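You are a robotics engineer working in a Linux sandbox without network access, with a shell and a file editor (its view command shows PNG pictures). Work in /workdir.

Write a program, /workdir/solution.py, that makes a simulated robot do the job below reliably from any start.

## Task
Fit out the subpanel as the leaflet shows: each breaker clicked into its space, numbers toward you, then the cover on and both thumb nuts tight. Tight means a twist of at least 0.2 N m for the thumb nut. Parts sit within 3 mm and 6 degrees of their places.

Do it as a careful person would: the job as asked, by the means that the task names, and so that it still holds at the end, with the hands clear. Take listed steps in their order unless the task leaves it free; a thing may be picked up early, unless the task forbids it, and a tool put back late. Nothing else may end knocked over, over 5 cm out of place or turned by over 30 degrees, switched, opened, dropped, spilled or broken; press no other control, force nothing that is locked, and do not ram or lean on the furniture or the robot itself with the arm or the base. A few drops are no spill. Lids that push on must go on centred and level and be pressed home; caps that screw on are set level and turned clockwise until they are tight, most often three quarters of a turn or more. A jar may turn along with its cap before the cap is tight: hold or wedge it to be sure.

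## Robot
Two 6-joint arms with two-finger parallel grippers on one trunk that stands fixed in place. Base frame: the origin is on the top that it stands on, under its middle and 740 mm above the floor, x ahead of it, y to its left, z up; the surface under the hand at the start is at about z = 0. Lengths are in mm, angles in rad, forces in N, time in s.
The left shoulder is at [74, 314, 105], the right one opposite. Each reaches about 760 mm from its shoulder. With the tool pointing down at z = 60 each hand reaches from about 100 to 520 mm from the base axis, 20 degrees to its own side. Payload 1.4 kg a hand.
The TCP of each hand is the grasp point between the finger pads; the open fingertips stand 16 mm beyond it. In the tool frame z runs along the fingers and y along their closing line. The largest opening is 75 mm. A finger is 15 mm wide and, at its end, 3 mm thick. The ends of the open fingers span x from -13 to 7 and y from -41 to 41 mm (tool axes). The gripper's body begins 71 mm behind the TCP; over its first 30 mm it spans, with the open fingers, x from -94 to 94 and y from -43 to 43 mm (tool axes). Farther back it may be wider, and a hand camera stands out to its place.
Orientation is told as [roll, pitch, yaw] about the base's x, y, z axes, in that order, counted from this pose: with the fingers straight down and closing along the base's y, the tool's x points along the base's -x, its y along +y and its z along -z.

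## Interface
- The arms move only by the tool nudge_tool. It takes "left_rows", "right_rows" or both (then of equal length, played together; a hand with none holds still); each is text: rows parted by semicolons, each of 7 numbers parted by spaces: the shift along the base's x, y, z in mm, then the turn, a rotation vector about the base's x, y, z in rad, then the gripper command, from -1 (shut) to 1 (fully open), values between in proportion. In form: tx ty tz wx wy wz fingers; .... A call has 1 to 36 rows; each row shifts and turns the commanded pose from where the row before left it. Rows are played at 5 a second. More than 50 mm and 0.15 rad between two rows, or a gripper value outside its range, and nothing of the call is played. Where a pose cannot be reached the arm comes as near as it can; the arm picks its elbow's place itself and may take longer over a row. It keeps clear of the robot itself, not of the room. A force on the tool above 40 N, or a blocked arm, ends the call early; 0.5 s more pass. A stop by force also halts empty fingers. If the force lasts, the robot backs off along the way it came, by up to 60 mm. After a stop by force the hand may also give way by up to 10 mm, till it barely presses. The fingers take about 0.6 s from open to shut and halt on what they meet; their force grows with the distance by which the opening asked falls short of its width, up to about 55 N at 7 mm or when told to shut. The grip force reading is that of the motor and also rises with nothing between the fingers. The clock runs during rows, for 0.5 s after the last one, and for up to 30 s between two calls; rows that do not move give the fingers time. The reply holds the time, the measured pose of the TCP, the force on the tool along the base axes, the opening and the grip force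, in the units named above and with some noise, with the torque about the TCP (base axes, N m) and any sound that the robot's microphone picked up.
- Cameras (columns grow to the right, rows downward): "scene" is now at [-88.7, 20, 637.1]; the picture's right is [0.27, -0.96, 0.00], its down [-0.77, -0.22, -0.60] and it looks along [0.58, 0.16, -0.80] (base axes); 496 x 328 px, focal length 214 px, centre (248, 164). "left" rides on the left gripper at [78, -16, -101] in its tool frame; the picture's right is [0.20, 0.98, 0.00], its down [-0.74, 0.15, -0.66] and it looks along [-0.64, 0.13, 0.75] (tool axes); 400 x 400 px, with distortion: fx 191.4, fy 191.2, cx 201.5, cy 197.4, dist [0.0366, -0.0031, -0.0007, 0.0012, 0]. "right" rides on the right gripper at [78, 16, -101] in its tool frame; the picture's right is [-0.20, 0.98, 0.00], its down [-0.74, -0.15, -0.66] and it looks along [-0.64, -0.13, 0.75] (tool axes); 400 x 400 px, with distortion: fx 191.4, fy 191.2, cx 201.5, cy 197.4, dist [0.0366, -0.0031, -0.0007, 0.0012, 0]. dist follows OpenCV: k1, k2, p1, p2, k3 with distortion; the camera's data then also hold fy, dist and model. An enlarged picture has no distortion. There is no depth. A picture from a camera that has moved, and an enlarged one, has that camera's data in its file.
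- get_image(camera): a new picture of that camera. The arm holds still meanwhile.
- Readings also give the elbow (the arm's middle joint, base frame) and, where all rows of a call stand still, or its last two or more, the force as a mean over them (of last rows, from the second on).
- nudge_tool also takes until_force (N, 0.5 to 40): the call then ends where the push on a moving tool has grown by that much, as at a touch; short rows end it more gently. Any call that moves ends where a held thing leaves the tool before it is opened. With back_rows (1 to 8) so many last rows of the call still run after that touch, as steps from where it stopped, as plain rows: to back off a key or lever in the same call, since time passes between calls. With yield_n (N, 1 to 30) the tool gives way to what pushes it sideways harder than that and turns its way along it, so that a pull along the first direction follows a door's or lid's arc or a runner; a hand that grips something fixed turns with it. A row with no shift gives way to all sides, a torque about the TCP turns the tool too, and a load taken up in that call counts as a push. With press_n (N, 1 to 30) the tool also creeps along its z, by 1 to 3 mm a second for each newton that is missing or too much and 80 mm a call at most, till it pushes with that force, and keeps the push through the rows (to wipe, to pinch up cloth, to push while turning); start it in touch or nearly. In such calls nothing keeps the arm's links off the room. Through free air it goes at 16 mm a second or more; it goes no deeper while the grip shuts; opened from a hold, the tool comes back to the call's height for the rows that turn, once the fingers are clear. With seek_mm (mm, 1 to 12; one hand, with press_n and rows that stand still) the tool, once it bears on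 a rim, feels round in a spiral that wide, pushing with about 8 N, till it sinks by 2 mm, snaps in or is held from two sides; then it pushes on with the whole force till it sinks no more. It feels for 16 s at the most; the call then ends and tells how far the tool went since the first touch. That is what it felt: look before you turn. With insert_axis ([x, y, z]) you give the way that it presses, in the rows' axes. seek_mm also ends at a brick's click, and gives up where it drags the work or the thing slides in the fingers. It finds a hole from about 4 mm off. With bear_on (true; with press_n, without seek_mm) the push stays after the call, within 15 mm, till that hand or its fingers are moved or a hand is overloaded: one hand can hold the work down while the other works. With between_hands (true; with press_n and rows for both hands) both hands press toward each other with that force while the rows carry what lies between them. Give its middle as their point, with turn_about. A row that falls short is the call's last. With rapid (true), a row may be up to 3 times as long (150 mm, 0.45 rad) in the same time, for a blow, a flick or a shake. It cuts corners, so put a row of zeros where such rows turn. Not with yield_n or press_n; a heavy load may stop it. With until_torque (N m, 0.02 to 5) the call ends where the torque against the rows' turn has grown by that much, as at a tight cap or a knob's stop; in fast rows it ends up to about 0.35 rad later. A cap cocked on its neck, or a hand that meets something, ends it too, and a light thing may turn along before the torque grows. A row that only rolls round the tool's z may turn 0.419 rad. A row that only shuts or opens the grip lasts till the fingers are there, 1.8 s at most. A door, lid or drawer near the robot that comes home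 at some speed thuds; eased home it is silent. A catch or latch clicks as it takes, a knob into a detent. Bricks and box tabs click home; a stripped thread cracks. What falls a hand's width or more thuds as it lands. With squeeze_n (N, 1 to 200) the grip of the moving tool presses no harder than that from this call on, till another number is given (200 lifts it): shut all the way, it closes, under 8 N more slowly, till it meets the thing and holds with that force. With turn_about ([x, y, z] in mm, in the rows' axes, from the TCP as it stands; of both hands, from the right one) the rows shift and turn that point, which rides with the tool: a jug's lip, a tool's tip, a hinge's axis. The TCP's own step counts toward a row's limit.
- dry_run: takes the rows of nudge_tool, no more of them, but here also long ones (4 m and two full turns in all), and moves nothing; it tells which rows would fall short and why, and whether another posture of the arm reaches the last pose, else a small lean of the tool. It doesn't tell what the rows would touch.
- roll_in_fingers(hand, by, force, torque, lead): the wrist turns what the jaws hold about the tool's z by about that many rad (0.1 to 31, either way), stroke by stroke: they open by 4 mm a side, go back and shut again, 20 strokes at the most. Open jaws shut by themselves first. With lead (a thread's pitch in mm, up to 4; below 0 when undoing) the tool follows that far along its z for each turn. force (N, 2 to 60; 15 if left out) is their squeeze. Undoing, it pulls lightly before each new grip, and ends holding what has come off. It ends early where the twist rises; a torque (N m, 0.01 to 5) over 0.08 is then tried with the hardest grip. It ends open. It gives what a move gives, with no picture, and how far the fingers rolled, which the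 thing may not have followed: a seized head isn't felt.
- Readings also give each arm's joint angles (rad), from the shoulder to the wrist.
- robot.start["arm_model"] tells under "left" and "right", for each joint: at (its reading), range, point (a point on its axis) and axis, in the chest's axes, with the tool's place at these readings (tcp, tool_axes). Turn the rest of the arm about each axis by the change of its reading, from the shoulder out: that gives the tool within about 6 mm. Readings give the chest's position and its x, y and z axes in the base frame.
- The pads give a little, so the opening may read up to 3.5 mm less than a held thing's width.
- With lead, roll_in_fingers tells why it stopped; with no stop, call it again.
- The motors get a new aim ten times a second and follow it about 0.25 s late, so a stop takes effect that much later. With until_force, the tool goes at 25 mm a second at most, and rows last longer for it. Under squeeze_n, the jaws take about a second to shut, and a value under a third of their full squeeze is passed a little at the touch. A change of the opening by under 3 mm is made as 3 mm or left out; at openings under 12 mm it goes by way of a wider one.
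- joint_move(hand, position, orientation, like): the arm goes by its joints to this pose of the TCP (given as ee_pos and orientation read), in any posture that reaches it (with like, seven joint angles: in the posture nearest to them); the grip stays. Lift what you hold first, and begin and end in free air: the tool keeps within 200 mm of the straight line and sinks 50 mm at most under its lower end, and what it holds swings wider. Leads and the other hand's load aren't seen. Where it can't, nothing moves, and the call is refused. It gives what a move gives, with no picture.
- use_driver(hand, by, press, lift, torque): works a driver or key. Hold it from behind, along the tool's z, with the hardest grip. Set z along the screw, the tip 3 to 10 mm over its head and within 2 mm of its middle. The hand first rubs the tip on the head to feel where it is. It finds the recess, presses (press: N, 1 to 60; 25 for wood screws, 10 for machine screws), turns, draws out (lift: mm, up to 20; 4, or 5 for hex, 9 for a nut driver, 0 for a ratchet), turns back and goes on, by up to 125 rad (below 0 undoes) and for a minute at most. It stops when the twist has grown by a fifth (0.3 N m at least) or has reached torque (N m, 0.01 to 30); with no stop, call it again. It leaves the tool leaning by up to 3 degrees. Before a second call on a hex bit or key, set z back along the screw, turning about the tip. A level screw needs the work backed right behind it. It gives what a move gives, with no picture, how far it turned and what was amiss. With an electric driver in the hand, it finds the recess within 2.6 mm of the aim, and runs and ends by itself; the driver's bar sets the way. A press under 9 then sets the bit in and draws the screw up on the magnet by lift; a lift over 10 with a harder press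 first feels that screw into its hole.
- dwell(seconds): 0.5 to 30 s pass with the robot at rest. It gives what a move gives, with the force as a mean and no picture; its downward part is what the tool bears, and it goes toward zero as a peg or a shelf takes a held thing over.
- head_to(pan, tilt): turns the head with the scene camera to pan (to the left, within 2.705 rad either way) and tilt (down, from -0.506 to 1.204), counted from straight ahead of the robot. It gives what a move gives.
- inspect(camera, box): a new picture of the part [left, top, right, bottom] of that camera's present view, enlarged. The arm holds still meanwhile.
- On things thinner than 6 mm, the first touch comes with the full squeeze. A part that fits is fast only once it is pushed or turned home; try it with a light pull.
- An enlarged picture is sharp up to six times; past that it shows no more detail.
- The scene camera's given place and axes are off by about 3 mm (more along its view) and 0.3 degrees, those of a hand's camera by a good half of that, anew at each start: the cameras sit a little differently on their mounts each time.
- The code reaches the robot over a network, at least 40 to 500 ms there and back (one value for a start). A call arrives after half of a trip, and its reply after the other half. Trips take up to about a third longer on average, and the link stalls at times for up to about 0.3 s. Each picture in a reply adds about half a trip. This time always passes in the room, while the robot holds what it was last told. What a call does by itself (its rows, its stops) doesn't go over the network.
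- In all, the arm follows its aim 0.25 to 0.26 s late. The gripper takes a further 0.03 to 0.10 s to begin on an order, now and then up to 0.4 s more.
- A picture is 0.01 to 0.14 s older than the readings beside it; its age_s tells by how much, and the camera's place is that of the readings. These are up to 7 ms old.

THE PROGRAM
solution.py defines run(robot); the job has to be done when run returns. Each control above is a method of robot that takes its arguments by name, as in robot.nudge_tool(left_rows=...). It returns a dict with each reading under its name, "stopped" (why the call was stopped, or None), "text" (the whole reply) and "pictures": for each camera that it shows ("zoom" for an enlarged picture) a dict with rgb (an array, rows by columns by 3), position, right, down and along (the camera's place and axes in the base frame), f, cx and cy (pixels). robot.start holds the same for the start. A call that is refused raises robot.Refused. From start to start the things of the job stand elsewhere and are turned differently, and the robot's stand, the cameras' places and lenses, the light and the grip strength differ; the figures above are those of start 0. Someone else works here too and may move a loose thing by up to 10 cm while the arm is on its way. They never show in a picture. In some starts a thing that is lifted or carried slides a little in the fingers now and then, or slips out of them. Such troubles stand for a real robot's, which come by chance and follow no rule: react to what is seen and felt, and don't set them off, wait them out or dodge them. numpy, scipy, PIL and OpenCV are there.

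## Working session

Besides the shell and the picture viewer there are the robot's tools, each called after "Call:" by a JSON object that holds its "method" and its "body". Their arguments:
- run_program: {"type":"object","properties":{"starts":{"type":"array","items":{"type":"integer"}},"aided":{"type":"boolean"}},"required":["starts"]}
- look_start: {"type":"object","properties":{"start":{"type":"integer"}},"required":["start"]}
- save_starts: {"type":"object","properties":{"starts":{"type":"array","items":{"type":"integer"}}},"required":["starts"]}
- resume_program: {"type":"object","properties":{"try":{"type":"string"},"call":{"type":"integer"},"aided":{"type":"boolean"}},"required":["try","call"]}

Start 0 reads:
time_s: 0.0
left_ee_pos: [221.1, 507.7, 120.6]
left_orientation: [-0.003, 0.017, 0.01]
left_contact_force: [-0.2, -0.1, -0.8]
left_torque: [-0.02, 0.07, 0.01]
left_finger_gap: 75.0
left_grasp_force: 0.0
left_joint angles: [-0.787, 0.089, 0.0, 1.754, 1.312, 1.581, -0.777]
left_elbow: [91.1, 330.9, 368.0]
right_ee_pos: [305.4, -294.8, 127.4]
right_orientation: [0.012, 0.0, -0.002]
right_contact_force: [-0.7, -0.5, -0.2]
right_torque: [-0.01, -0.01, -0.01]
right_finger_gap: 75.0
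right_grasp_force: 0.0
right_joint angles: [0.01, 0.066, 0.0, 1.747, 1.328, 1.559, 0.014]
right_elbow: [97.0, -300.1, 368.0]
chest position: [-0.1, 0.1, 105.1]
chest axes: [[1.0, 0.0, 0.0], [0.0, 1.0, 0.0], [0.0, 0.0, 1.0]]
head pan, tilt: [0.274, 0.927]
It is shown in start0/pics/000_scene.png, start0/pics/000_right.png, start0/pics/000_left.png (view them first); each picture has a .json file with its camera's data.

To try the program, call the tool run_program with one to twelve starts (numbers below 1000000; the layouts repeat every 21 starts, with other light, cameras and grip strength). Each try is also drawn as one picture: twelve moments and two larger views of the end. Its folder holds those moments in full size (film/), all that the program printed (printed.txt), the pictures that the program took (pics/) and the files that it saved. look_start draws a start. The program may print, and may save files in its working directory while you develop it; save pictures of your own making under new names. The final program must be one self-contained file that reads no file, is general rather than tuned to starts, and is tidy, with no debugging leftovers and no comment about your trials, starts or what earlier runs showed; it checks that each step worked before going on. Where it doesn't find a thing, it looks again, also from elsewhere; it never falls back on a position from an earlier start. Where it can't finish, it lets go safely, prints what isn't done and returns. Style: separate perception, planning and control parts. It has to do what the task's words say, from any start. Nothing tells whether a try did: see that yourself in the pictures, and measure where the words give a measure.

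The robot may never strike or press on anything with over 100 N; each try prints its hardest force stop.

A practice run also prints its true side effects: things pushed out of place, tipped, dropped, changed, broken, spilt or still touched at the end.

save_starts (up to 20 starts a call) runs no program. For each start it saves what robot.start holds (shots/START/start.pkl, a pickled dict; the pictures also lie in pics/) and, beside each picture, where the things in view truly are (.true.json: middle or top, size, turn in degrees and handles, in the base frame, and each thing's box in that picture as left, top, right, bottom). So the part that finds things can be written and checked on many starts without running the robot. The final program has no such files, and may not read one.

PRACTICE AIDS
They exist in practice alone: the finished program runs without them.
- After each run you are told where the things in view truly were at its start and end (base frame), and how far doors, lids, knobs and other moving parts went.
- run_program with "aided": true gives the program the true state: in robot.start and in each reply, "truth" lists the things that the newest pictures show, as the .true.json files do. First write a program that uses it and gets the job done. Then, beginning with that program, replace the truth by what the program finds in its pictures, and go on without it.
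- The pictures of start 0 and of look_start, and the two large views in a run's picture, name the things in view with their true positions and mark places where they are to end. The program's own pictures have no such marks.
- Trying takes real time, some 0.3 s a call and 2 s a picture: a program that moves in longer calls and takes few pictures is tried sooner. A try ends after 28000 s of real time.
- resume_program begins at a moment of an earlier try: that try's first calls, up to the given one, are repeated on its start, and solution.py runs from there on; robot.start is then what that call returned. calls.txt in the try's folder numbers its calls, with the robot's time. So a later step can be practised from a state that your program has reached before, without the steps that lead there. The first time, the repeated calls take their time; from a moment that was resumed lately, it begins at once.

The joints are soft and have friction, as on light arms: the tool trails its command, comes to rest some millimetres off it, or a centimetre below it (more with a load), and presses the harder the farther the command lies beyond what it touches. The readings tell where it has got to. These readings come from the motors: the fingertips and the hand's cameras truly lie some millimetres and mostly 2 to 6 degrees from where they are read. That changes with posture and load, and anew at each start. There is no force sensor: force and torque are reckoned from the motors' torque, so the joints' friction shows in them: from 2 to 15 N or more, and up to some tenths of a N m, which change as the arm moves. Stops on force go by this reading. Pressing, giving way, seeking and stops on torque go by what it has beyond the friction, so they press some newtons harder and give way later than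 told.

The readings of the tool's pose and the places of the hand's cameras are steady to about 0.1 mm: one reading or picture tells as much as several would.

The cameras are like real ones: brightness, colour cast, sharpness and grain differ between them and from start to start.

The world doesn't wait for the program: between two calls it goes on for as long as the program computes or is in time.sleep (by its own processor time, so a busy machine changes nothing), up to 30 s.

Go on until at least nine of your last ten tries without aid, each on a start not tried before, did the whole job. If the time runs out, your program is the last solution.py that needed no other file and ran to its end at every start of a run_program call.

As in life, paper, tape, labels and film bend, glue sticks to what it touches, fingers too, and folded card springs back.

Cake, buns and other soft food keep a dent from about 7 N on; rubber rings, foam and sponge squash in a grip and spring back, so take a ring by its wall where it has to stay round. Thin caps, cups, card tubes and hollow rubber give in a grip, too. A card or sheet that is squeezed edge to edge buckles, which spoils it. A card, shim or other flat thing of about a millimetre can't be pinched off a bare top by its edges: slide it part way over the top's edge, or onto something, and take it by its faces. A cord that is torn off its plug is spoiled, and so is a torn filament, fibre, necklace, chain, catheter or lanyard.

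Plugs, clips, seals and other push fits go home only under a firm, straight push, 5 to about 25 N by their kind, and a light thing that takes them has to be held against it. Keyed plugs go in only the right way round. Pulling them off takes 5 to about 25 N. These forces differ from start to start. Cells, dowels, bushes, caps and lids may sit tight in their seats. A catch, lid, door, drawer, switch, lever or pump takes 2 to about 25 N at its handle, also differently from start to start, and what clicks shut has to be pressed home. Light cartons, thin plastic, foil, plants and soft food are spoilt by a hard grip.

```bash
cd /workdir; ls -laR . | head -50; for f in start0/pics/*.json; do echo $f; cat $f; echo; done; nproc; free -g; python3 -c "import cv2, scipy, numpy; print(cv2.__version__, scipy.__version__, numpy.__version__)"; python3 --version
```

```text
.:
total 16
drwxr-xr-x  4 agent agent 4096 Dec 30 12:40 .
drwxr-xr-x 22 root  root  4096 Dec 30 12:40 ..
drwxr-xr-x  2 agent agent 4096 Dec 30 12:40 pics
drwxr-xr-x  3 agent agent 4096 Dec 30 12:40 start0

./pics:
total 8
drwxr-xr-x 2 agent agent 4096 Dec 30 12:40 .
drwxr-xr-x 4 agent agent 4096 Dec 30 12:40 ..

./start0:
total 12
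drwxr-xr-x 3 agent agent 4096 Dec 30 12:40 .
drwxr-xr-x 4 agent agent 4096 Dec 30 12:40 ..
drwxr-xr-x 2 agent agent 4096 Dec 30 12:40 pics

./start0/pics:
total 676
drwxr-xr-x 2 agent agent   4096 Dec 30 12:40 .
drwxr-xr-x 3 agent agent   4096 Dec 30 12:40 ..
-rw-r--r-- 1 agent agent    274 Jan  1  1970 000_left.json
-rw-r--r-- 1 agent agent 186206 Jan  1  1970 000_left.png
-rw-r--r-- 1 agent agent    276 Jan  1  1970 000_right.json
-rw-r--r-- 1 agent agent 193873 Jan  1  1970 000_right.png
-rw-r--r-- 1 agent agent    193 Jan  1  1970 000_scene.json
-rw-r--r-- 1 agent agent 282954 Jan  1  1970 000_scene.png
start0/pics/000_left.json
{"position": [144.2, 490.1, 222.3], "right": [-0.2123, 0.9772, 0.0021], "down": [0.7481, 0.1611, 0.6438], "along": [0.6288, 0.1382, -0.7652], "f": 191.4, "cx": 201.5, "cy": 197.4, "fy": 191.2, "dist": [0.0366, -0.0031, -0.0007, 0.0012, 0], "model": "radial", "age_s": 0.114}
start0/pics/000_right.json
{"position": [228.2, -280.4, 229.3], "right": [0.2058, 0.9785, 0.0131], "down": [0.7387, -0.1641, 0.6537], "along": [0.6418, -0.1249, -0.7566], "f": 191.4, "cx": 201.5, "cy": 197.4, "fy": 191.2, "dist": [0.0366, -0.0031, -0.0007, 0.0012, 0], "model": "radial", "age_s": 0.134}
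start0/pics/000_scene.json
{"position": [-88.7, 20.0, 637.1], "right": [0.2708, -0.9626, 0.0], "down": [-0.7697, -0.2166, -0.6005], "along": [0.5781, 0.1626, -0.7996], "f": 214.3, "cx": 248.0, "cy": 164.0, "age_s": 0.11}
2
               total        used        free      shared  buff/cache   available
Mem:               3           0           3           0           0           3
Swap:              0           0           0
4.12.0 1.16.1 2.3.5
Python 3.13.15
```

View /workdir/start0/pics/000_scene.png

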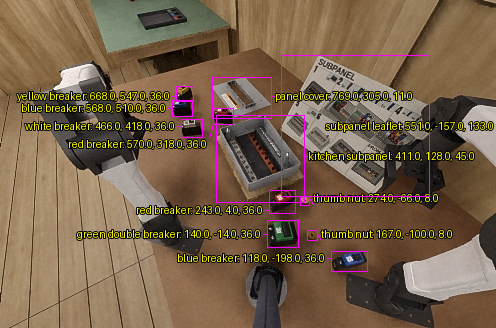

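View /workdir/start0/pics/000_right.png

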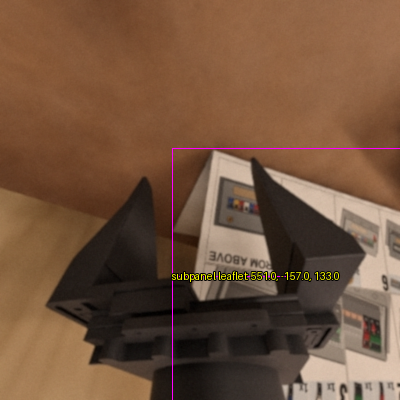

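View /workdir/start0/pics/000_left.png

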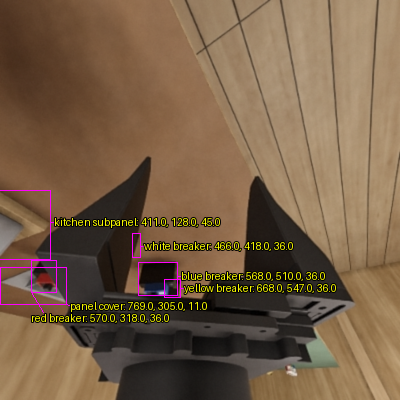

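Call:
{"method": "save_starts", "body": {"starts": [0,1,2,3,4,5,6,7,8,9,10,11,12,13,14,15,16,17,18,19]}}

```text
shots/0: start.pkl, pics/000_scene.true.json, pics/000_right.true.json, pics/000_left.true.json
shots/1: start.pkl, pics/000_scene.true.json, pics/000_right.true.json, pics/000_left.true.json
shots/2: start.pkl, pics/000_scene.true.json, pics/000_right.true.json, pics/000_left.true.json
shots/3: start.pkl, pics/000_scene.true.json, pics/000_right.true.json, pics/000_left.true.json
shots/4: start.pkl, pics/000_scene.true.json, pics/000_right.true.json, pics/000_left.true.json
shots/5: start.pkl, pics/000_scene.true.json, pics/000_right.true.json, pics/000_left.true.json
shots/6: start.pkl, pics/000_scene.true.json, pics/000_right.true.json, pics/000_left.true.json
shots/7: start.pkl, pics/000_scene.true.json, pics/000_right.true.json, pics/000_left.true.json
shots/8: start.pkl, pics/000_scene.true.json, pics/000_right.true.json, pics/000_left.true.json
shots/9: start.pkl, pics/000_scene.true.json, pics/000_right.true.json, pics/000_left.true.json
shots/10: start.pkl, pics/000_scene.true.json, pics/000_right.true.json, pics/000_left.true.json
shots/11: start.pkl, pics/000_scene.true.json, pics/000_right.true.json, pics/000_left.true.json
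shots/12: start.pkl, pics/000_scene.true.json, pics/000_right.true.json, pics/000_left.true.json
shots/13: start.pkl, pics/000_scene.true.json, pics/000_right.true.json, pics/000_left.true.json
shots/14: start.pkl, pics/000_scene.true.json, pics/000_right.true.json, pics/000_left.true.json
shots/15: start.pkl, pics/000_scene.true.json, pics/000_right.true.json, pics/000_left.true.json
start 16: the simulator could not run this start; take another
shots/17: start.pkl, pics/000_scene.true.json, pics/000_right.true.json, pics/000_left.true.json
shots/18: start.pkl, pics/000_scene.true.json, pics/000_right.true.json, pics/000_left.true.json
shots/19: start.pkl, pics/000_scene.true.json, pics/000_right.true.json, pics/000_left.true.json
```

Call:
{"method": "look_start", "body": {"start": 1}}

```text
time_s: 0.0
left_ee_pos: [263.8, 591.5, 101.6]
left_orientation: [0.0, 0.01, 0.014]
left_contact_force: [-0.1, -0.4, 0.2]
left_torque: [0.01, 0.02, 0.01]
left_finger_gap: 74.9
left_grasp_force: 0.0
left_joint angles: [-0.864, 0.44, 0.0, 1.382, 1.326, 1.58, -0.85]
left_elbow: [146.0, 401.1, 343.9]
right_ee_pos: [305.6, -294.4, 127.6]
right_orientation: [0.014, 0.004, -0.002]
right_contact_force: [-0.2, 0.7, -0.2]
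right_torque: [0.03, -0.01, -0.04]
right_finger_gap: 74.9
right_grasp_force: 0.1
right_joint angles: [0.012, 0.068, 0.0, 1.745, 1.332, 1.557, 0.012]
right_elbow: [98.0, -300.1, 368.0]
chest position: [0.0, 0.1, 105.2]
chest axes: [[1.0, 0.0, 0.0], [0.0, 1.0, 0.0], [0.0, 0.0, 1.0]]
head pan, tilt: [0.101, 1.037]
pictures: runs/002_start1/pics/000_scene.png, runs/002_start1/pics/000_right.png, runs/002_start1/pics/000_left.png
```

```bash
cd /workdir; ls . runs runs/* shots/0 shots/0/pics; cat shots/0/pics/000_scene.true.json; python3 -c "
import pickle
d=pickle.load(open('shots/0/start.pkl','rb'))
for k,v in d.items():
    if k=='pictures':
        for c,p in v.items(): print(c,{a:(b.shape if a=='rgb' else b) for a,b in p.items()})
    else: print(k,':',v)
"
```

```text
.:
pics
runs
shots
start0

runs:
002_start1

runs/002_start1:
pics

shots/0:
pics
start.pkl

shots/0/pics:
000_left.json
000_left.png
000_left.true.json
000_right.json
000_right.png
000_right.true.json
000_scene.json
000_scene.png
000_scene.true.json
{"time_s": 0.0, "things": [{"name": "kitchen subpanel", "centre": [411.0, 128.0, 45.0], "size": [310.0, 214.0, 90.0], "yaw": -140.0, "tilt": 0, "foot_top_z": [0.0, 90.0], "box": [216, 115, 304, 202]}, {"name": "panel cover", "centre": [769.0, 305.0, 11.0], "size": [270.0, 190.0, 21.0], "yaw": -136.0, "tilt": 0, "foot_top_z": [0.0, 21.0], "box": [212, 77, 271, 118]}, {"name": "green double breaker", "centre": [140.0, -14.0, 36.0], "size": [50.0, 76.0, 71.0], "yaw": -157.0, "tilt": 0, "foot_top_z": [0.0, 71.0], "box": [267, 220, 298, 247]}, {"name": "red breaker", "centre": [570.0, 318.0, 36.0], "size": [24.0, 76.0, 71.0], "yaw": -173.0, "tilt": 0, "foot_top_z": [0.0, 71.0], "box": [213, 108, 233, 124]}, {"name": "blue breaker", "centre": [118.0, -198.0, 36.0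], "size": [24.0, 76.0, 71.0], "yaw": -153.0, "tilt": 0, "foot_top_z": [0.0, 71.0], "box": [331, 251, 367, 271]}, {"name": "white breaker", "centre": [466.0, 418.0, 36.0], "size": [24.0, 76.0, 71.0], "yaw": -154.0, "tilt": 0, "foot_top_z": [0.0, 71.0], "box": [181, 119, 202, 137]}, {"name": "red breaker", "centre": [243.0, 4.0, 36.0], "size": [24.0, 76.0, 71.0], "yaw": -139.0, "tilt": 0, "foot_top_z": [0.0, 71.0], "box": [269, 190, 295, 213]}, {"name": "yellow breaker", "centre": [668.0, 547.0, 36.0], "size": [24.0, 76.0, 71.0], "yaw": -106.0, "tilt": 0, "foot_top_z": [0.0, 71.0], "box": [176, 86, 193, 101]}, {"name": "blue breaker", "centre": [568.0, 510.0, 36.0], "size": [24.0, 76.0, 71.0], "yaw": -159.0, "tilt": 0, "foot_top_z": [0.0, 71.0], "box": [172, 100, 192, 116]}, {"name": "thumb nut", "centre": [274.0, -66.0, 8.0], "size": [26.0, 25.0, 16.0], "yaw": -143.0, "tilt": 0, "foot_top_z": [0.0, 16.0], "box": [300, 196, 309, 205]}, {"name": "thumb nut", "centre": [167.0, -100.0, 8.0], "size": [26.0, 25.0, 16.0], "yaw": -165.0, "tilt": 0, "foot_top_z": [0.0, 16.0], "box": [307, 230, 317, 240]}, {"name": "subpanel leaflet", "centre": [551.0, -157.0, 133.0], "size": [420.0, 193.0, 265.0], "yaw": -123.0, "tilt": 0, "foot_top_z": [0.0, 265.0], "box": [281, 55, 429, 196]}]}stopped : None
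text : time_s: 0.0
left_ee_pos: [221.1, 507.7, 120.6]
left_orientation: [-0.003, 0.017, 0.01]
left_contact_force: [-0.2, -0.1, -0.8]
left_torque: [-0.02, 0.07, 0.01]
left_finger_gap: 75.0
left_grasp_force: 0.0
left_joint angles: [-0.787, 0.089, 0.0, 1.754, 1.312, 1.581, -0.777]
left_elbow: [91.1, 330.9, 368.0]
right_ee_pos: [305.4, -294.8, 127.4]
right_orientation: [0.012, 0.0, -0.002]
right_contact_force: [-0.7, -0.5, -0.2]
right_torque: [-0.01, -0.01, -0.01]
right_finger_gap: 75.0
right_grasp_force: 0.0
right_joint angles: [0.01, 0.066, 0.0, 1.747, 1.328, 1.559, 0.014]
right_elbow: [97.0, -300.1, 368.0]
chest position: [-0.1, 0.1, 105.1]
chest axes: [[1.0, 0.0, 0.0], [0.0, 1.0, 0.0], [0.0, 0.0, 1.0]]
head pan, tilt: [0.274, 0.927]
time_s : 0.0
left_ee_pos : [221.1, 507.7, 120.6]
left_orientation : [-0.003, 0.017, 0.01]
left_contact_force : [-0.2, -0.1, -0.8]
left_torque : [-0.02, 0.07, 0.01]
left_finger_gap : 75.0
left_grasp_force : 0.0
left_joint angles : [-0.787, 0.089, 0.0, 1.754, 1.312, 1.581, -0.777]
left_elbow : [91.1, 330.9, 368.0]
right_ee_pos : [305.4, -294.8, 127.4]
right_orientation : [0.012, 0.0, -0.002]
right_contact_force : [-0.7, -0.5, -0.2]
right_torque : [-0.01, -0.01, -0.01]
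right_finger_gap : 75.0
right_grasp_force : 0.0
right_joint angles : [0.01, 0.066, 0.0, 1.747, 1.328, 1.559, 0.014]
right_elbow : [97.0, -300.1, 368.0]
chest position : [-0.1, 0.1, 105.1]
chest axes : [[1.0, 0.0, 0.0], [0.0, 1.0, 0.0], [0.0, 0.0, 1.0]]
head pan, tilt : [0.274, 0.927]
scene {'position': array([-88.7,  20. , 637.1]), 'right': array([ 0.2708, -0.9626,  0.    ]), 'down': array([-0.7697, -0.2166, -0.6005]), 'along': array([ 0.5781,  0.1626, -0.7996]), 'f': 214.3, 'cx': 248.0, 'cy': 164.0, 'age_s': 0.11, 'rgb': (328, 496, 3)}
right {'position': array([ 228.2, -280.4,  229.3]), 'right': array([0.2058, 0.9785, 0.0131]), 'down': array([ 0.7387, -0.1641,  0.6537]), 'along': array([ 0.6418, -0.1249, -0.7566]), 'f': 191.4, 'cx': 201.5, 'cy': 197.4, 'fy': 191.2, 'dist': array([ 0.0366, -0.0031, -0.0007,  0.0012,  0.    ]), 'model': 'radial', 'age_s': 0.134, 'rgb': (400, 400, 3)}
left {'position': array([144.2, 490.1, 222.3]), 'right': array([-0.2123,  0.9772,  0.0021]), 'down': array([0.7481, 0.1611, 0.6438]), 'along': array([ 0.6288,  0.1382, -0.7652]), 'f': 191.4, 'cx': 201.5, 'cy': 197.4, 'fy': 191.2, 'dist': array([ 0.0366, -0.0031, -0.0007,  0.0012,  0.    ]), 'model': 'radial', 'age_s': 0.114, 'rgb': (400, 400, 3)}
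arm_model : {'left': {'at': [-0.78732, 0.08849, 0.0, 1.75423, 1.31284, 1.58074, -0.77702], 'range': [[-2.58309, 3.01942], [-1.53589, 2.05949], [0.0, 0.0], [0.03491, 3.05433], [-1.53589, 1.53589], [0.03491, 3.10669], [-2.05949, 2.05949]], 'point': [[60.0, 300.0, -40.9], [74.1, 314.2, 0.0], [74.1, 314.2, 0.0], [90.6, 330.7, 263.0], [268.5, 509.3, 255.0], [295.6, 536.6, 180.5], [267.2, 508.5, 145.7]], 'axis': [[0.0, 0.0, -1.0], [-0.7085, 0.7057, 0.0], [0.0, 0.0, 0.0], [-0.7085, 0.7057, 0.0], [-0.7085, 0.7057, 0.0], [0.7057, 0.7084, -0.0139], [0.0169, 0.0028, 0.9999]], 'slides': [False, False, False, False, False, False, False], 'tcp': [221.0, 507.7, 15.5], 'tool_axes': [[-0.9998, -0.0102, 0.0169], [-0.0102, 0.9999, -0.0026], [-0.0169, -0.0028, -0.9999]]}, 'right': {'at': [0.01117, 0.06632, 0.0, 1.74707, 1.32872, 1.55875, 0.01326], 'range': [[-2.58309, 3.01942], [-1.53589, 2.05949], [0.0, 0.0], [0.03491, 3.05433], [-1.53589, 1.53589], [0.03491, 3.10669], [-2.05949, 2.05949]], 'point': [[60.0, -300.0, -40.9], [80.0, -299.8, 0.0], [80.0, -299.8, 0.0], [97.5, -299.6, 263.5], [349.7, -296.7, 262.9], [389.2, -296.3, 188.8], [349.6, -296.3, 153.6]], 'axis': [[0.0, 0.0, 1.0], [-0.0112, 0.9999, 0.0], [0.0, 0.0, 0.0], [-0.0112, 0.9999, 0.0], [-0.0112, 0.9999, 0.0], [-0.9999, -0.0112, 0.0005], [-0.0007, 0.012, -0.9999]], 'slides': [False, False, False, False, False, False, False], 'tcp': [305.6, -294.7, 22.6], 'tool_axes': [[-1.0, 0.0021, 0.0007], [0.0021, 0.9999, 0.012], [-0.0007, 0.012, -0.9999]]}}
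```

View /workdir/runs/002_start1/pics/000_scene.png

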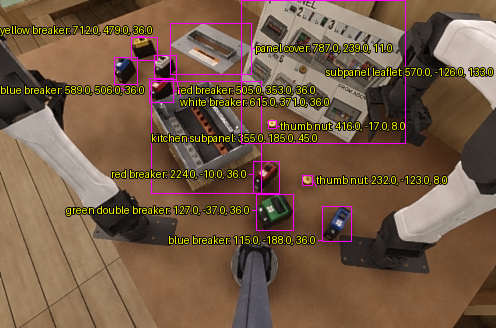

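```bash
cd /workdir; python3 -c "
import json,glob,pickle
for s in range(21):
    try: d=json.load(open(f'shots/{s}/pics/000_scene.true.json'))
    except: continue
    p=pickle.load(open(f'shots/{s}/start.pkl','rb'))
    print('==',s,p['left_ee_pos'],p['right_ee_pos'],p['head pan, tilt'],p['pictures']['scene']['position'],p['pictures']['scene']['f'])
    print('  '+'; '.join('%s %d,%d y%d'%(t['name'].replace(' breaker','').replace('kitchen ','').replace('subpanel leaflet','leaf').replace('thumb ',''),t['centre'][0],t['centre'][1],t['yaw']) for t in d['things']))
"
python3 -c "
from PIL import Image
import glob
ims=[Image.open(f'shots/{s}/pics/000_scene.png') for s in [0,2,3,4,5,6,7,8,9]]
W=Image.new('RGB',(496*3,328*3))
for i,m in enumerate(ims): W.paste(m,((i%3)*496,(i//3)*328))
W.save('/workdir/pics/m1.png')
"
```

```text
== 0 [221.1, 507.7, 120.6] [305.4, -294.8, 127.4] [0.274, 0.927] [-88.7  20.  637.1] 214.3
  subpanel 411,128 y-140; panel cover 769,305 y-136; green double 140,-14 y-157; red 570,318 y-173; blue 118,-198 y-153; white 466,418 y-154; red 243,4 y-139; yellow 668,547 y-106; blue 568,510 y-159; nut 274,-66 y-143; nut 167,-100 y-165; leaf 551,-157 y-123
== 1 [263.8, 591.5, 101.6] [305.6, -294.4, 127.6] [0.101, 1.037] [-93.    6.8 629.3] 252.6
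  subpanel 355,185 y-143; panel cover 787,239 y-122; green double 127,-37 y-148; red 505,353 y-114; blue 115,-188 y-120; white 615,371 y-114; red 224,-10 y-126; yellow 712,479 y-146; blue 589,506 y-101; nut 416,-17 y-156; nut 232,-123 y-167; leaf 570,-126 y-123
== 2 [188.5, 629.1, 108.9] [397.8, -297.0, 122.8] [0.499, 1.023] [-100.1   32.6  630.2] 215.3
  subpanel 396,241 y-125; panel cover 741,375 y-133; green double 56,95 y-107; red 518,424 y-150; blue 137,-6 y-145; white 537,530 y-158; red 151,150 y-103; yellow 612,630 y-102; blue 680,541 y-141; nut 373,-25 y-117; nut 243,83 y-131; leaf 573,-45 y-142
== 3 [209.2, 515.3, 124.8] [386.5, -219.0, 129.5] [0.274, 1.063] [-96.7  17.7 627.6] 220.1
  subpanel 387,176 y-134; panel cover 768,300 y-147; green double 139,-22 y-102; red 460,398 y-115; blue 118,-188 y-166; white 544,341 y-114; red 162,100 y-138; yellow 697,540 y-130; blue 556,422 y-129; nut 435,-98 y-147; nut 334,-69 y-133; leaf 587,-182 y-134
== 4 [212.0, 620.7, 110.5] [397.7, -294.5, 125.1] [0.152, 0.998] [-91.   10.6 631.9] 199.0
  subpanel 415,193 y-126; panel cover 820,261 y-136; green double 133,127 y-170; red 634,339 y-143; blue 110,14 y-127; white 530,449 y-120; red 231,34 y-114; yellow 792,513 y-132; blue 648,431 y-124; nut 279,-18 y-144; nut 189,-22 y-141; leaf 594,-65 y-155
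== 5 [223.8, 612.8, 102.8] [305.0, -294.4, 126.5] [0.152, 0.944] [-87.9  11.  635.8] 196.5
  subpanel 412,151 y-146; panel cover 747,291 y-133; green double 149,93 y-136; red 472,413 y-137; blue 132,8 y-119; white 564,364 y-111; red 247,23 y-144; yellow 646,538 y-93; blue 548,492 y-160; nut 433,-93 y-125; nut 217,-63 y-164; leaf 572,-143 y-136
== 6 [192.4, 524.0, 116.9] [306.3, -295.0, 126.8] [0.257, 0.944] [-89.4  18.5 635.8] 231.3
  subpanel 438,165 y-137; panel cover 817,321 y-140; green double 94,44 y-141; red 570,363 y-139; blue 122,-64 y-124; white 472,463 y-157; red 179,109 y-108; yellow 740,546 y-119; blue 638,457 y-149; nut 300,17 y-118; nut 296,-67 y-137; leaf 558,-124 y-124
== 7 [162.7, 537.0, 119.6] [397.9, -294.8, 125.6] [0.269, 0.965] [-90.7  19.  634.3] 239.2
  subpanel 397,208 y-134; panel cover 754,312 y-124; green double 75,77 y-154; red 547,410 y-166; blue 131,-37 y-155; white 503,546 y-119; red 194,120 y-118; yellow 649,584 y-139; blue 663,495 y-127; nut 282,23 y-118; nut 199,7 y-120; leaf 523,4 y-135
== 8 [180.6, 529.6, 125.2] [382.0, -407.9, 128.2] [0.597, 0.99] [-101.8   39.4  632.5] 238.2
  subpanel 403,216 y-128; panel cover 790,345 y-148; green double 162,-12 y-143; red 517,424 y-134; blue 88,71 y-160; white 582,473 y-142; red 251,14 y-129; yellow 658,580 y-158; blue 658,489 y-133; nut 431,-1 y-160; nut 224,-56 y-120; leaf 589,-133 y-140
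== 9 [187.9, 627.4, 106.6] [398.0, -294.2, 128.5] [0.232, 0.993] [-91.8  16.1 632.3] 205.4
  subpanel 404,246 y-134; panel cover 773,384 y-144; green double 80,77 y-120; red 537,428 y-126; blue 134,-23 y-115; white 523,544 y-102; red 219,109 y-135; yellow 678,590 y-147; blue 626,558 y-150; nut 213,47 y-172; nut 297,55 y-166; leaf 531,-41 y-142
== 10 [187.3, 628.6, 111.5] [395.0, -294.4, 128.5] [0.183, 1.119] [-99.3  11.2 624. ] 190.7
  subpanel 319,245 y-140; panel cover 688,349 y-146; green double 19,127 y-120; red 468,393 y-110; blue 92,-62 y-140; white 406,511 y-136; red 147,79 y-154; yellow 544,669 y-94; blue 607,531 y-171; nut 212,16 y-114; nut 179,-48 y-134; leaf 454,8 y-137
== 11 [189.7, 628.2, 111.3] [398.6, -294.4, 124.6] [0.265, 0.944] [-89.6  19.2 635.7] 236.6
  subpanel 360,270 y-140; panel cover 784,344 y-149; green double 149,0 y-140; red 489,481 y-142; blue 85,-84 y-148; white 590,499 y-131; red 250,106 y-136; yellow 602,623 y-159; blue 683,534 y-160; nut 195,84 y-161; nut 233,50 y-119; leaf 503,-38 y-155
== 12 [157.8, 537.8, 130.4] [305.7, -294.5, 133.0] [0.639, 1.026] [-105.5   40.6  629.9] 222.8
  subpanel 364,277 y-143; panel cover 661,458 y-134; green double 2,188 y-125; red 416,510 y-140; blue 137,-31 y-141; white 460,595 y-102; red 185,168 y-131; yellow 590,713 y-151; blue 507,680 y-125; nut 265,63 y-161; nut 43,89 y-142; leaf 534,25 y-122
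== 13 [238.2, 608.5, 101.2] [398.1, -294.4, 126.1] [0.079, 0.984] [-89.6   5.5 632.9] 244.7
  subpanel 394,137 y-142; panel cover 752,340 y-136; green double 116,-20 y-151; red 553,282 y-129; blue 86,-146 y-116; white 452,410 y-101; red 136,81 y-116; yellow 565,449 y-127; blue 621,496 y-141; nut 222,-42 y-147; nut 209,12 y-157; leaf 672,-70 y-135
== 14 [398.0, 293.6, 117.5] [398.1, -294.3, 125.4] [-0.377, 1.126] [-102.9  -22.6  623.6] 202.3
  subpanel 345,-168 y-97; panel cover 482,184 y-80; green double 253,-450 y-115; red 163,-3 y-95; blue 249,-590 y-115; white 247,148 y-55; red 255,-376 y-102; yellow 170,287 y-56; blue 232,225 y-88; nut 503,-296 y-112; nut 358,-408 y-79; leaf 658,-355 y-98
== 15 [188.4, 628.7, 114.2] [398.0, -294.4, 125.2] [0.431, 0.939] [-93.4  30.7 636.1] 256.0
  subpanel 359,339 y-142; panel cover 725,440 y-134; green double 114,136 y-149; red 515,492 y-139; blue 147,11 y-151; white 423,559 y-129; red 233,176 y-120; yellow 569,679 y-141; blue 622,562 y-162; nut 331,49 y-141; nut 213,76 y-165; leaf 615,37 y-136
== 17 [397.4, 294.7, 117.2] [158.6, -538.5, 124.6] [-0.19, 0.934] [-87.6 -14.  636.6] 241.3
  subpanel 379,-281 y-45; panel cover 311,127 y-38; green double 503,-521 y-36; red 155,-176 y-50; blue 729,-447 y-63; white 165,-49 y-45; red 495,-425 y-44; yellow 67,-120 y-23; blue 126,34 y-15; nut 586,-283 y-11; nut 540,-445 y-15; leaf 671,-58 y-39
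== 18 [232.8, 608.1, 99.9] [299.4, -242.8, 127.3] [-0.073, 0.895] [-84.4  -5.6 639.4] 192.2
  subpanel 392,181 y-131; panel cover 753,175 y-145; green double 111,18 y-126; red 489,428 y-175; blue 163,-200 y-118; white 587,396 y-142; red 173,85 y-163; yellow 628,557 y-111; blue 562,511 y-127; nut 410,-60 y-174; nut 236,-27 y-134; leaf 512,-190 y-126
== 19 [218.7, 618.5, 111.4] [397.7, -294.7, 125.6] [0.447, 0.944] [-94.2  31.6 635.7] 187.4
  subpanel 396,217 y-136; panel cover 826,289 y-131; green double 162,46 y-138; red 623,339 y-102; blue 119,-16 y-159; white 478,423 y-105; red 254,61 y-116; yellow 713,528 y-137; blue 684,466 y-145; nut 360,-67 y-113; nut 321,13 y-130; leaf 617,-93 y-121
```

View /workdir/pics/m1.png

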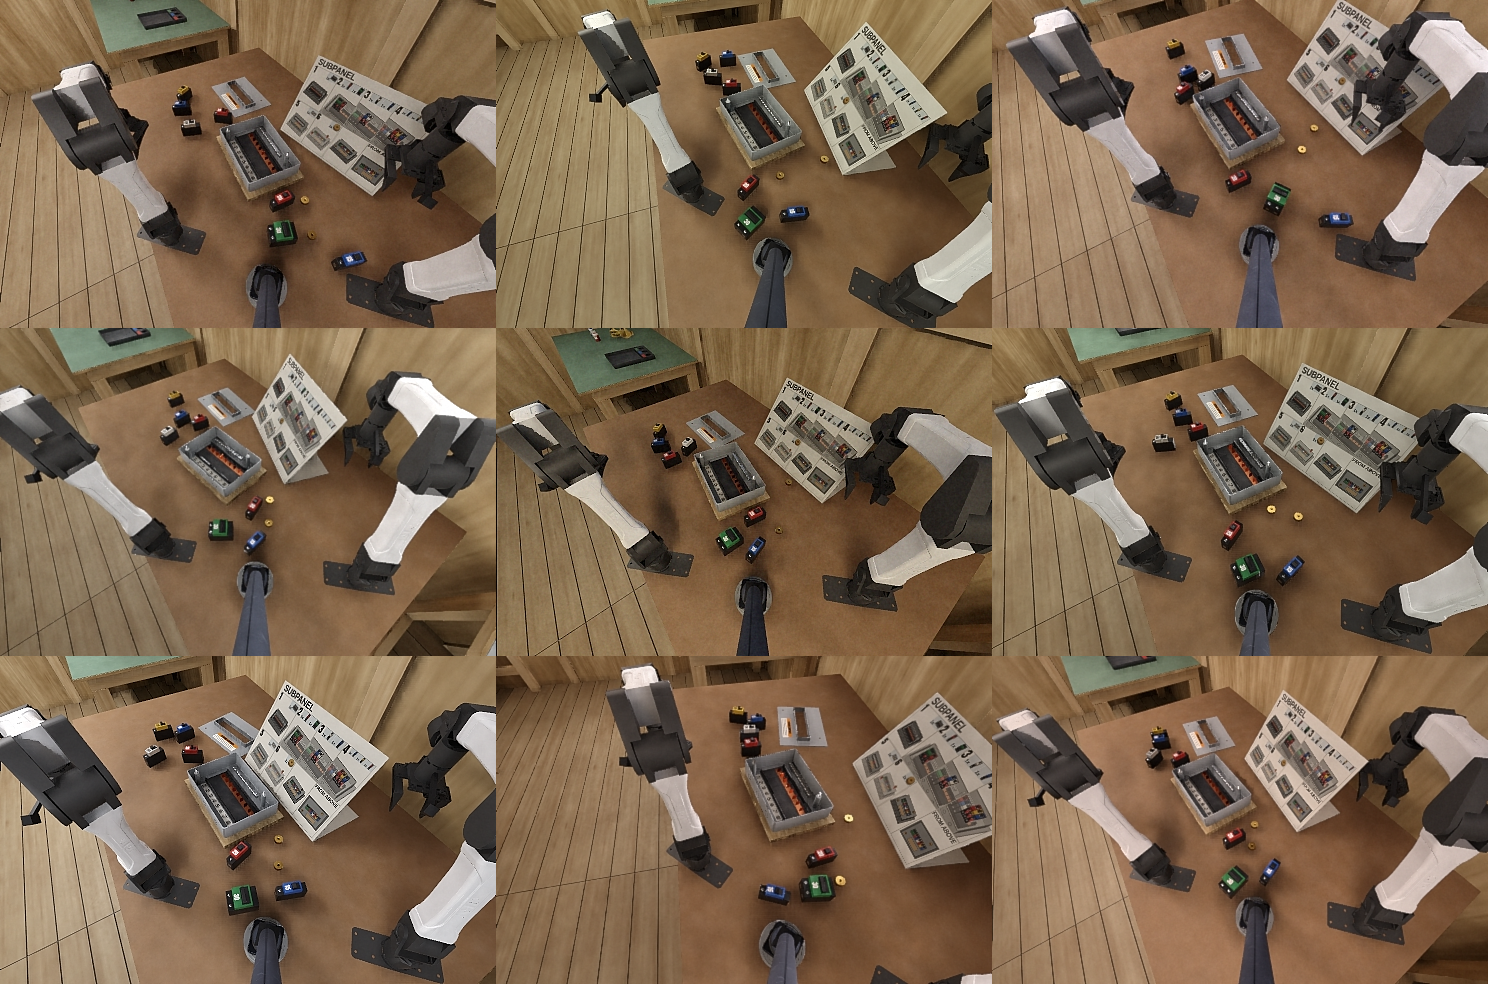

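```bash
cd /workdir; cat > solution.py <<'EOF'
import numpy as np
def run(robot):
    r = robot.nudge_tool(right_rows="-25 -30 20 0 0 0 1;"*5+"0 0 0 0 0 0 1")
    print(r['text']); print(r.keys(), r['pictures'].keys())
    r = robot.head_to(pan=-0.2, tilt=0.70)
    print(r['text'], r['pictures'].keys())
    r = robot.get_image(camera='scene')
    p = r['pictures']['scene']
    def proj(P):
        d = np.array(P)-p['position']
        return p['cx']+p['f']*d@p['right']/(d@p['along']), p['cy']+p['f']*d@p['down']/(d@p['along'])
    for P,w in [((551,-157,133),80),((411,128,45),50),((769,305,11),40),((140,-14,36),25)]:
        u,v = proj(P)
        print(u,v)
        try:
            r = robot.inspect(camera='scene', box=[int(u-w),int(v-w),int(u+w),int(v+w)])
            z = r['pictures']['zoom']
            print(r['text'], {a:(b.shape if a=='rgb' else b) for a,b in z.items()})
        except robot.Refused as e: print(e)
    u,v = proj((551,-157,133))
    for du,dv in [(-35,-35),(35,-35),(-35,35),(35,35)]:
        r = robot.inspect(camera='scene', box=[int(u+du-40),int(v+dv-40),int(u+du+40),int(v+dv+40)])
        z = r['pictures']['zoom']
        print({a:(b.shape if a=='rgb' else b) for a,b in z.items()})
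EOF
```

```text
(no output)
```

Call:
{"method": "run_program", "body": {"starts": [0]}}

```text
start 0: the program ran to its end; ended at 4 s after 11 calls; force stops 0; side effects: none; picture: runs/003_start0/film.png
truly, at the start (base frame, mm): kitchen subpanel middle [411.0, 128.0, 45.0], turned -140.0 degrees; panel cover middle [769.0, 305.0, 11.0], turned -136.0 degrees; green double breaker middle [140.0, -14.0, 36.0], turned -157.0 degrees; red breaker middle [570.0, 318.0, 36.0], turned -173.0 degrees; blue breaker middle [118.0, -198.0, 36.0], turned -153.0 degrees; white breaker middle [466.0, 418.0, 36.0], turned -154.0 degrees; red breaker middle [243.0, 4.0, 36.0], turned -139.0 degrees; yellow breaker middle [668.0, 547.0, 36.0], turned -106.0 degrees; blue breaker middle [568.0, 510.0, 36.0], turned -159.0 degrees; thumb nut middle [274.0, -66.0, 8.0], turned -143.0 degrees; thumb nut middle [167.0, -100.0, 8.0], turned -165.0 degrees; subpanel leaflet middle [551.0, -157.0, 133.0], turned -123.0 degrees
truly, at the end (base frame, mm): kitchen subpanel middle [411.0, 128.0, 45.0], turned -140.0 degrees; panel cover middle [769.0, 305.0, 11.0], turned -136.0 degrees; green double breaker middle [140.0, -14.0, 36.0], turned -157.0 degrees; red breaker middle [570.0, 318.0, 36.0], turned -173.0 degrees; blue breaker middle [118.0, -198.0, 36.0], turned -153.0 degrees; white breaker middle [466.0, 418.0, 36.0], turned -154.0 degrees; red breaker middle [243.0, 4.0, 36.0], turned -139.0 degrees; yellow breaker middle [668.0, 547.0, 36.0], turned -106.0 degrees; blue breaker middle [568.0, 510.0, 36.0], turned -159.0 degrees; thumb nut middle [274.0, -66.0, 8.0], turned -143.0 degrees; thumb nut middle [167.0, -100.0, 8.0], turned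 -165.0 degrees; subpanel leaflet middle [551.0, -157.0, 133.0], turned -123.0 degrees
chest position: [-0.1, 0.1, 105.1]
chest axes: [[1.0, 0.0, 0.0], [0.0, 1.0, 0.0], [0.0, 0.0, 1.0]]
head pan, tilt: [-0.201, 0.702] dict_keys([])
251.16710852683704 159.8863016601846
2.05 times; it has an f, cx and cy of its own {'position': array([-76.8, -16.9, 655.1]), 'right': array([-0.1992, -0.98  ,  0.    ]), 'down': array([-0.6321,  0.1285, -0.7641]), 'along': array([ 0.7488, -0.1522, -0.6451]), 'f': 439.3, 'cx': 241.8, 'cy': 174.2, 'age_s': 0.121, 'rgb': (328, 496, 3)}
178.43504840080035 215.32436845160422
3.28 times; it has an f, cx and cy of its own {'position': array([-76.8, -16.9, 655.1]), 'right': array([-0.1992, -0.98  ,  0.    ]), 'down': array([-0.6321,  0.1285, -0.7641]), 'along': array([ 0.7488, -0.1522, -0.6451]), 'f': 702.9, 'cx': 477.6, 'cy': -3.3, 'age_s': 0.125, 'rgb': (328, 496, 3)}
144.27503047479775 163.76225867586223
4.10 times; it has an f, cx and cy of its own {'position': array([-76.8, -16.9, 655.1]), 'right': array([-0.1992, -0.98  ,  0.    ]), 'down': array([-0.6321,  0.1285, -0.7641]), 'along': array([ 0.7488, -0.1522, -0.6451]), 'f': 878.7, 'cx': 674.4, 'cy': 168.1, 'age_s': 0.129, 'rgb': (328, 496, 3)}
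230.42602142848986 292.4348213378827
6.56 times; it has an f, cx and cy of its own {'position': array([-76.8, -16.9, 655.1]), 'right': array([-0.1992, -0.98  ,  0.    ]), 'down': array([-0.6321,  0.1285, -0.7641]), 'along': array([ 0.7488, -0.1522, -0.6451]), 'f': 1405.9, 'cx': 366.1, 'cy': -675.7, 'age_s': 0.133, 'rgb': (328, 496, 3)}
{'position': array([-76.8, -16.9, 655.1]), 'right': array([-0.1992, -0.98  ,  0.    ]), 'down': array([-0.6321,  0.1285, -0.7641]), 'along': array([ 0.7488, -0.1522, -0.6451]), 'f': 878.7, 'cx': 379.2, 'cy': 328.0, 'age_s': 0.113, 'rgb': (328, 496, 3)}
{'position': array([-76.8, -16.9, 655.1]), 'right': array([-0.1992, -0.98  ,  0.    ]), 'down': array([-0.6321,  0.1285, -0.7641]), 'along': array([ 0.7488, -0.1522, -0.6451]), 'f': 878.7, 'cx': 92.2, 'cy': 328.0, 'age_s': 0.107, 'rgb': (328, 496, 3)}
{'position': array([-76.8, -16.9, 655.1]), 'right': array([-0.1992, -0.98  ,  0.    ]), 'down': array([-0.6321,  0.1285, -0.7641]), 'along': array([ 0.7488, -0.1522, -0.6451]), 'f': 878.7, 'cx': 379.2, 'cy': 41.0, 'age_s': 0.121, 'rgb': (328, 496, 3)}
{'position': array([-76.8, -16.9, 655.1]), 'right': array([-0.1992, -0.98  ,  0.    ]), 'down': array([-0.6321,  0.1285, -0.7641]), 'along': array([ 0.7488, -0.1522, -0.6451]), 'f': 878.7, 'cx': 92.2, 'cy': 41.0, 'age_s': 0.135, 'rgb': (328, 496, 3)}
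```

```bash
cd /workdir; ls runs/003_start0 runs/003_start0/pics; cat runs/003_start0/calls.txt; head -30 runs/003_start0/printed.txt; cat > mont.py <<'EOF'
import sys
from PIL import Image
def mont(files,out,cols=2,scale=1.0):
    ims=[Image.open(f).convert('RGB') if isinstance(f,str) else Image.fromarray(f) for f in files]
    ims=[m.resize((int(m.width*scale),int(m.height*scale)),Image.LANCZOS) for m in ims]
    w=max(m.width for m in ims);h=max(m.height for m in ims)
    rows=(len(ims)+cols-1)//cols
    W=Image.new('RGB',(w*cols,h*rows))
    for i,m in enumerate(ims): W.paste(m,((i%cols)*w,(i//cols)*h))
    W.save(out)
if __name__=='__main__':
    mont(sys.argv[4:],sys.argv[1],int(sys.argv[2]),float(sys.argv[3]))
EOF
F=$(ls runs/003_start0/pics/*zoom.png); python3 mont.py pics/m2.png 2 1.5 $(echo $F | cut -d' ' -f5-8);  python3 mont.py pics/m3.png 2 1.5 $(echo $F | cut -d' ' -f1-4)
```

```text
runs/003_start0:
calls.txt
film
film.png
pics
printed.txt
solution.py

runs/003_start0/pics:
000_left.json
000_left.png
000_right.json
000_right.png
000_scene.json
000_scene.png
003_scene.json
003_scene.png
004_zoom.json
004_zoom.png
005_zoom.json
005_zoom.png
006_zoom.json
006_zoom.png
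007_zoom.json
007_zoom.png
008_zoom.json
008_zoom.png
009_zoom.json
009_zoom.png
010_zoom.json
010_zoom.png
011_zoom.json
011_zoom.png
1 1.2 s nudge_tool
2 2.6 s head_to
3 2.7 s get_image
4 2.9 s inspect
5 3.1 s inspect
6 3.2 s inspect
7 3.4 s inspect
8 3.6 s inspect
9 3.8 s inspect
10 3.9 s inspect
11 4.1 s inspect
time_s: 1.2
left_ee_pos: [221.0, 507.7, 120.6]
left_orientation: [-0.003, 0.017, 0.01]
left_contact_force: [-0.3, -0.3, 0.3]
left_torque: [-0.01, -0.01, 0.01]
left_finger_gap: 75.0
left_grasp_force: 0.1
left_joint angles: [-0.787, 0.089, 0.0, 1.754, 1.312, 1.581, -0.777]
left_elbow: [91.1, 330.9, 368.0]
right_ee_pos: [245.1, -368.0, 170.6]
right_orientation: [0.011, 0.011, -0.03]
right_contact_force: [-0.8, 1.1, -2.6]
right_torque: [-0.01, -0.06, -0.02]
right_finger_gap: 75.0
right_grasp_force: 0.1
right_joint angles: [-0.298, -0.099, 0.0, 1.74, 1.513, 1.564, -0.269]
right_elbow: [54.1, -298.0, 368.0]
right hand out of reach, approached as far as the arm can: row 3 (row 3: joint 4 at its end (1 is at the shoulder); short by 24.0 mm and 0.0 rad)
right joints allow a turn about the tool's z of: [1.222, -0.524]
chest position: [-0.1, 0.1, 105.1]
chest axes: [[1.0, 0.0, 0.0], [0.0, 1.0, 0.0], [0.0, 0.0, 1.0]]
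head pan, tilt: [0.274, 0.927]
dict_keys(['stopped', 'text', 'time_s', 'left_ee_pos', 'left_orientation', 'left_contact_force', 'left_torque', 'left_finger_gap', 'left_grasp_force', 'left_joint angles', 'left_elbow', 'right_ee_pos', 'right_orientation', 'right_contact_force', 'right_torque', 'right_finger_gap', 'right_grasp_force', 'right_joint angles', 'right_elbow', 'right hand out of reach, approached as far as the arm can', "right joints allow a turn about the tool's z of", 'chest position', 'chest axes', 'head pan, tilt', 'pictures']) dict_keys([])
time_s: 2.6
left_ee_pos: [221.0, 507.7, 120.6]
left_orientation: [-0.003, 0.017, 0.01]
left_contact_force: [-0.9, -0.2, -0.1]
left_torque: [0.04, -0.04, 0.05]
left_finger_gap: 75.0
left_grasp_force: 0.0
```

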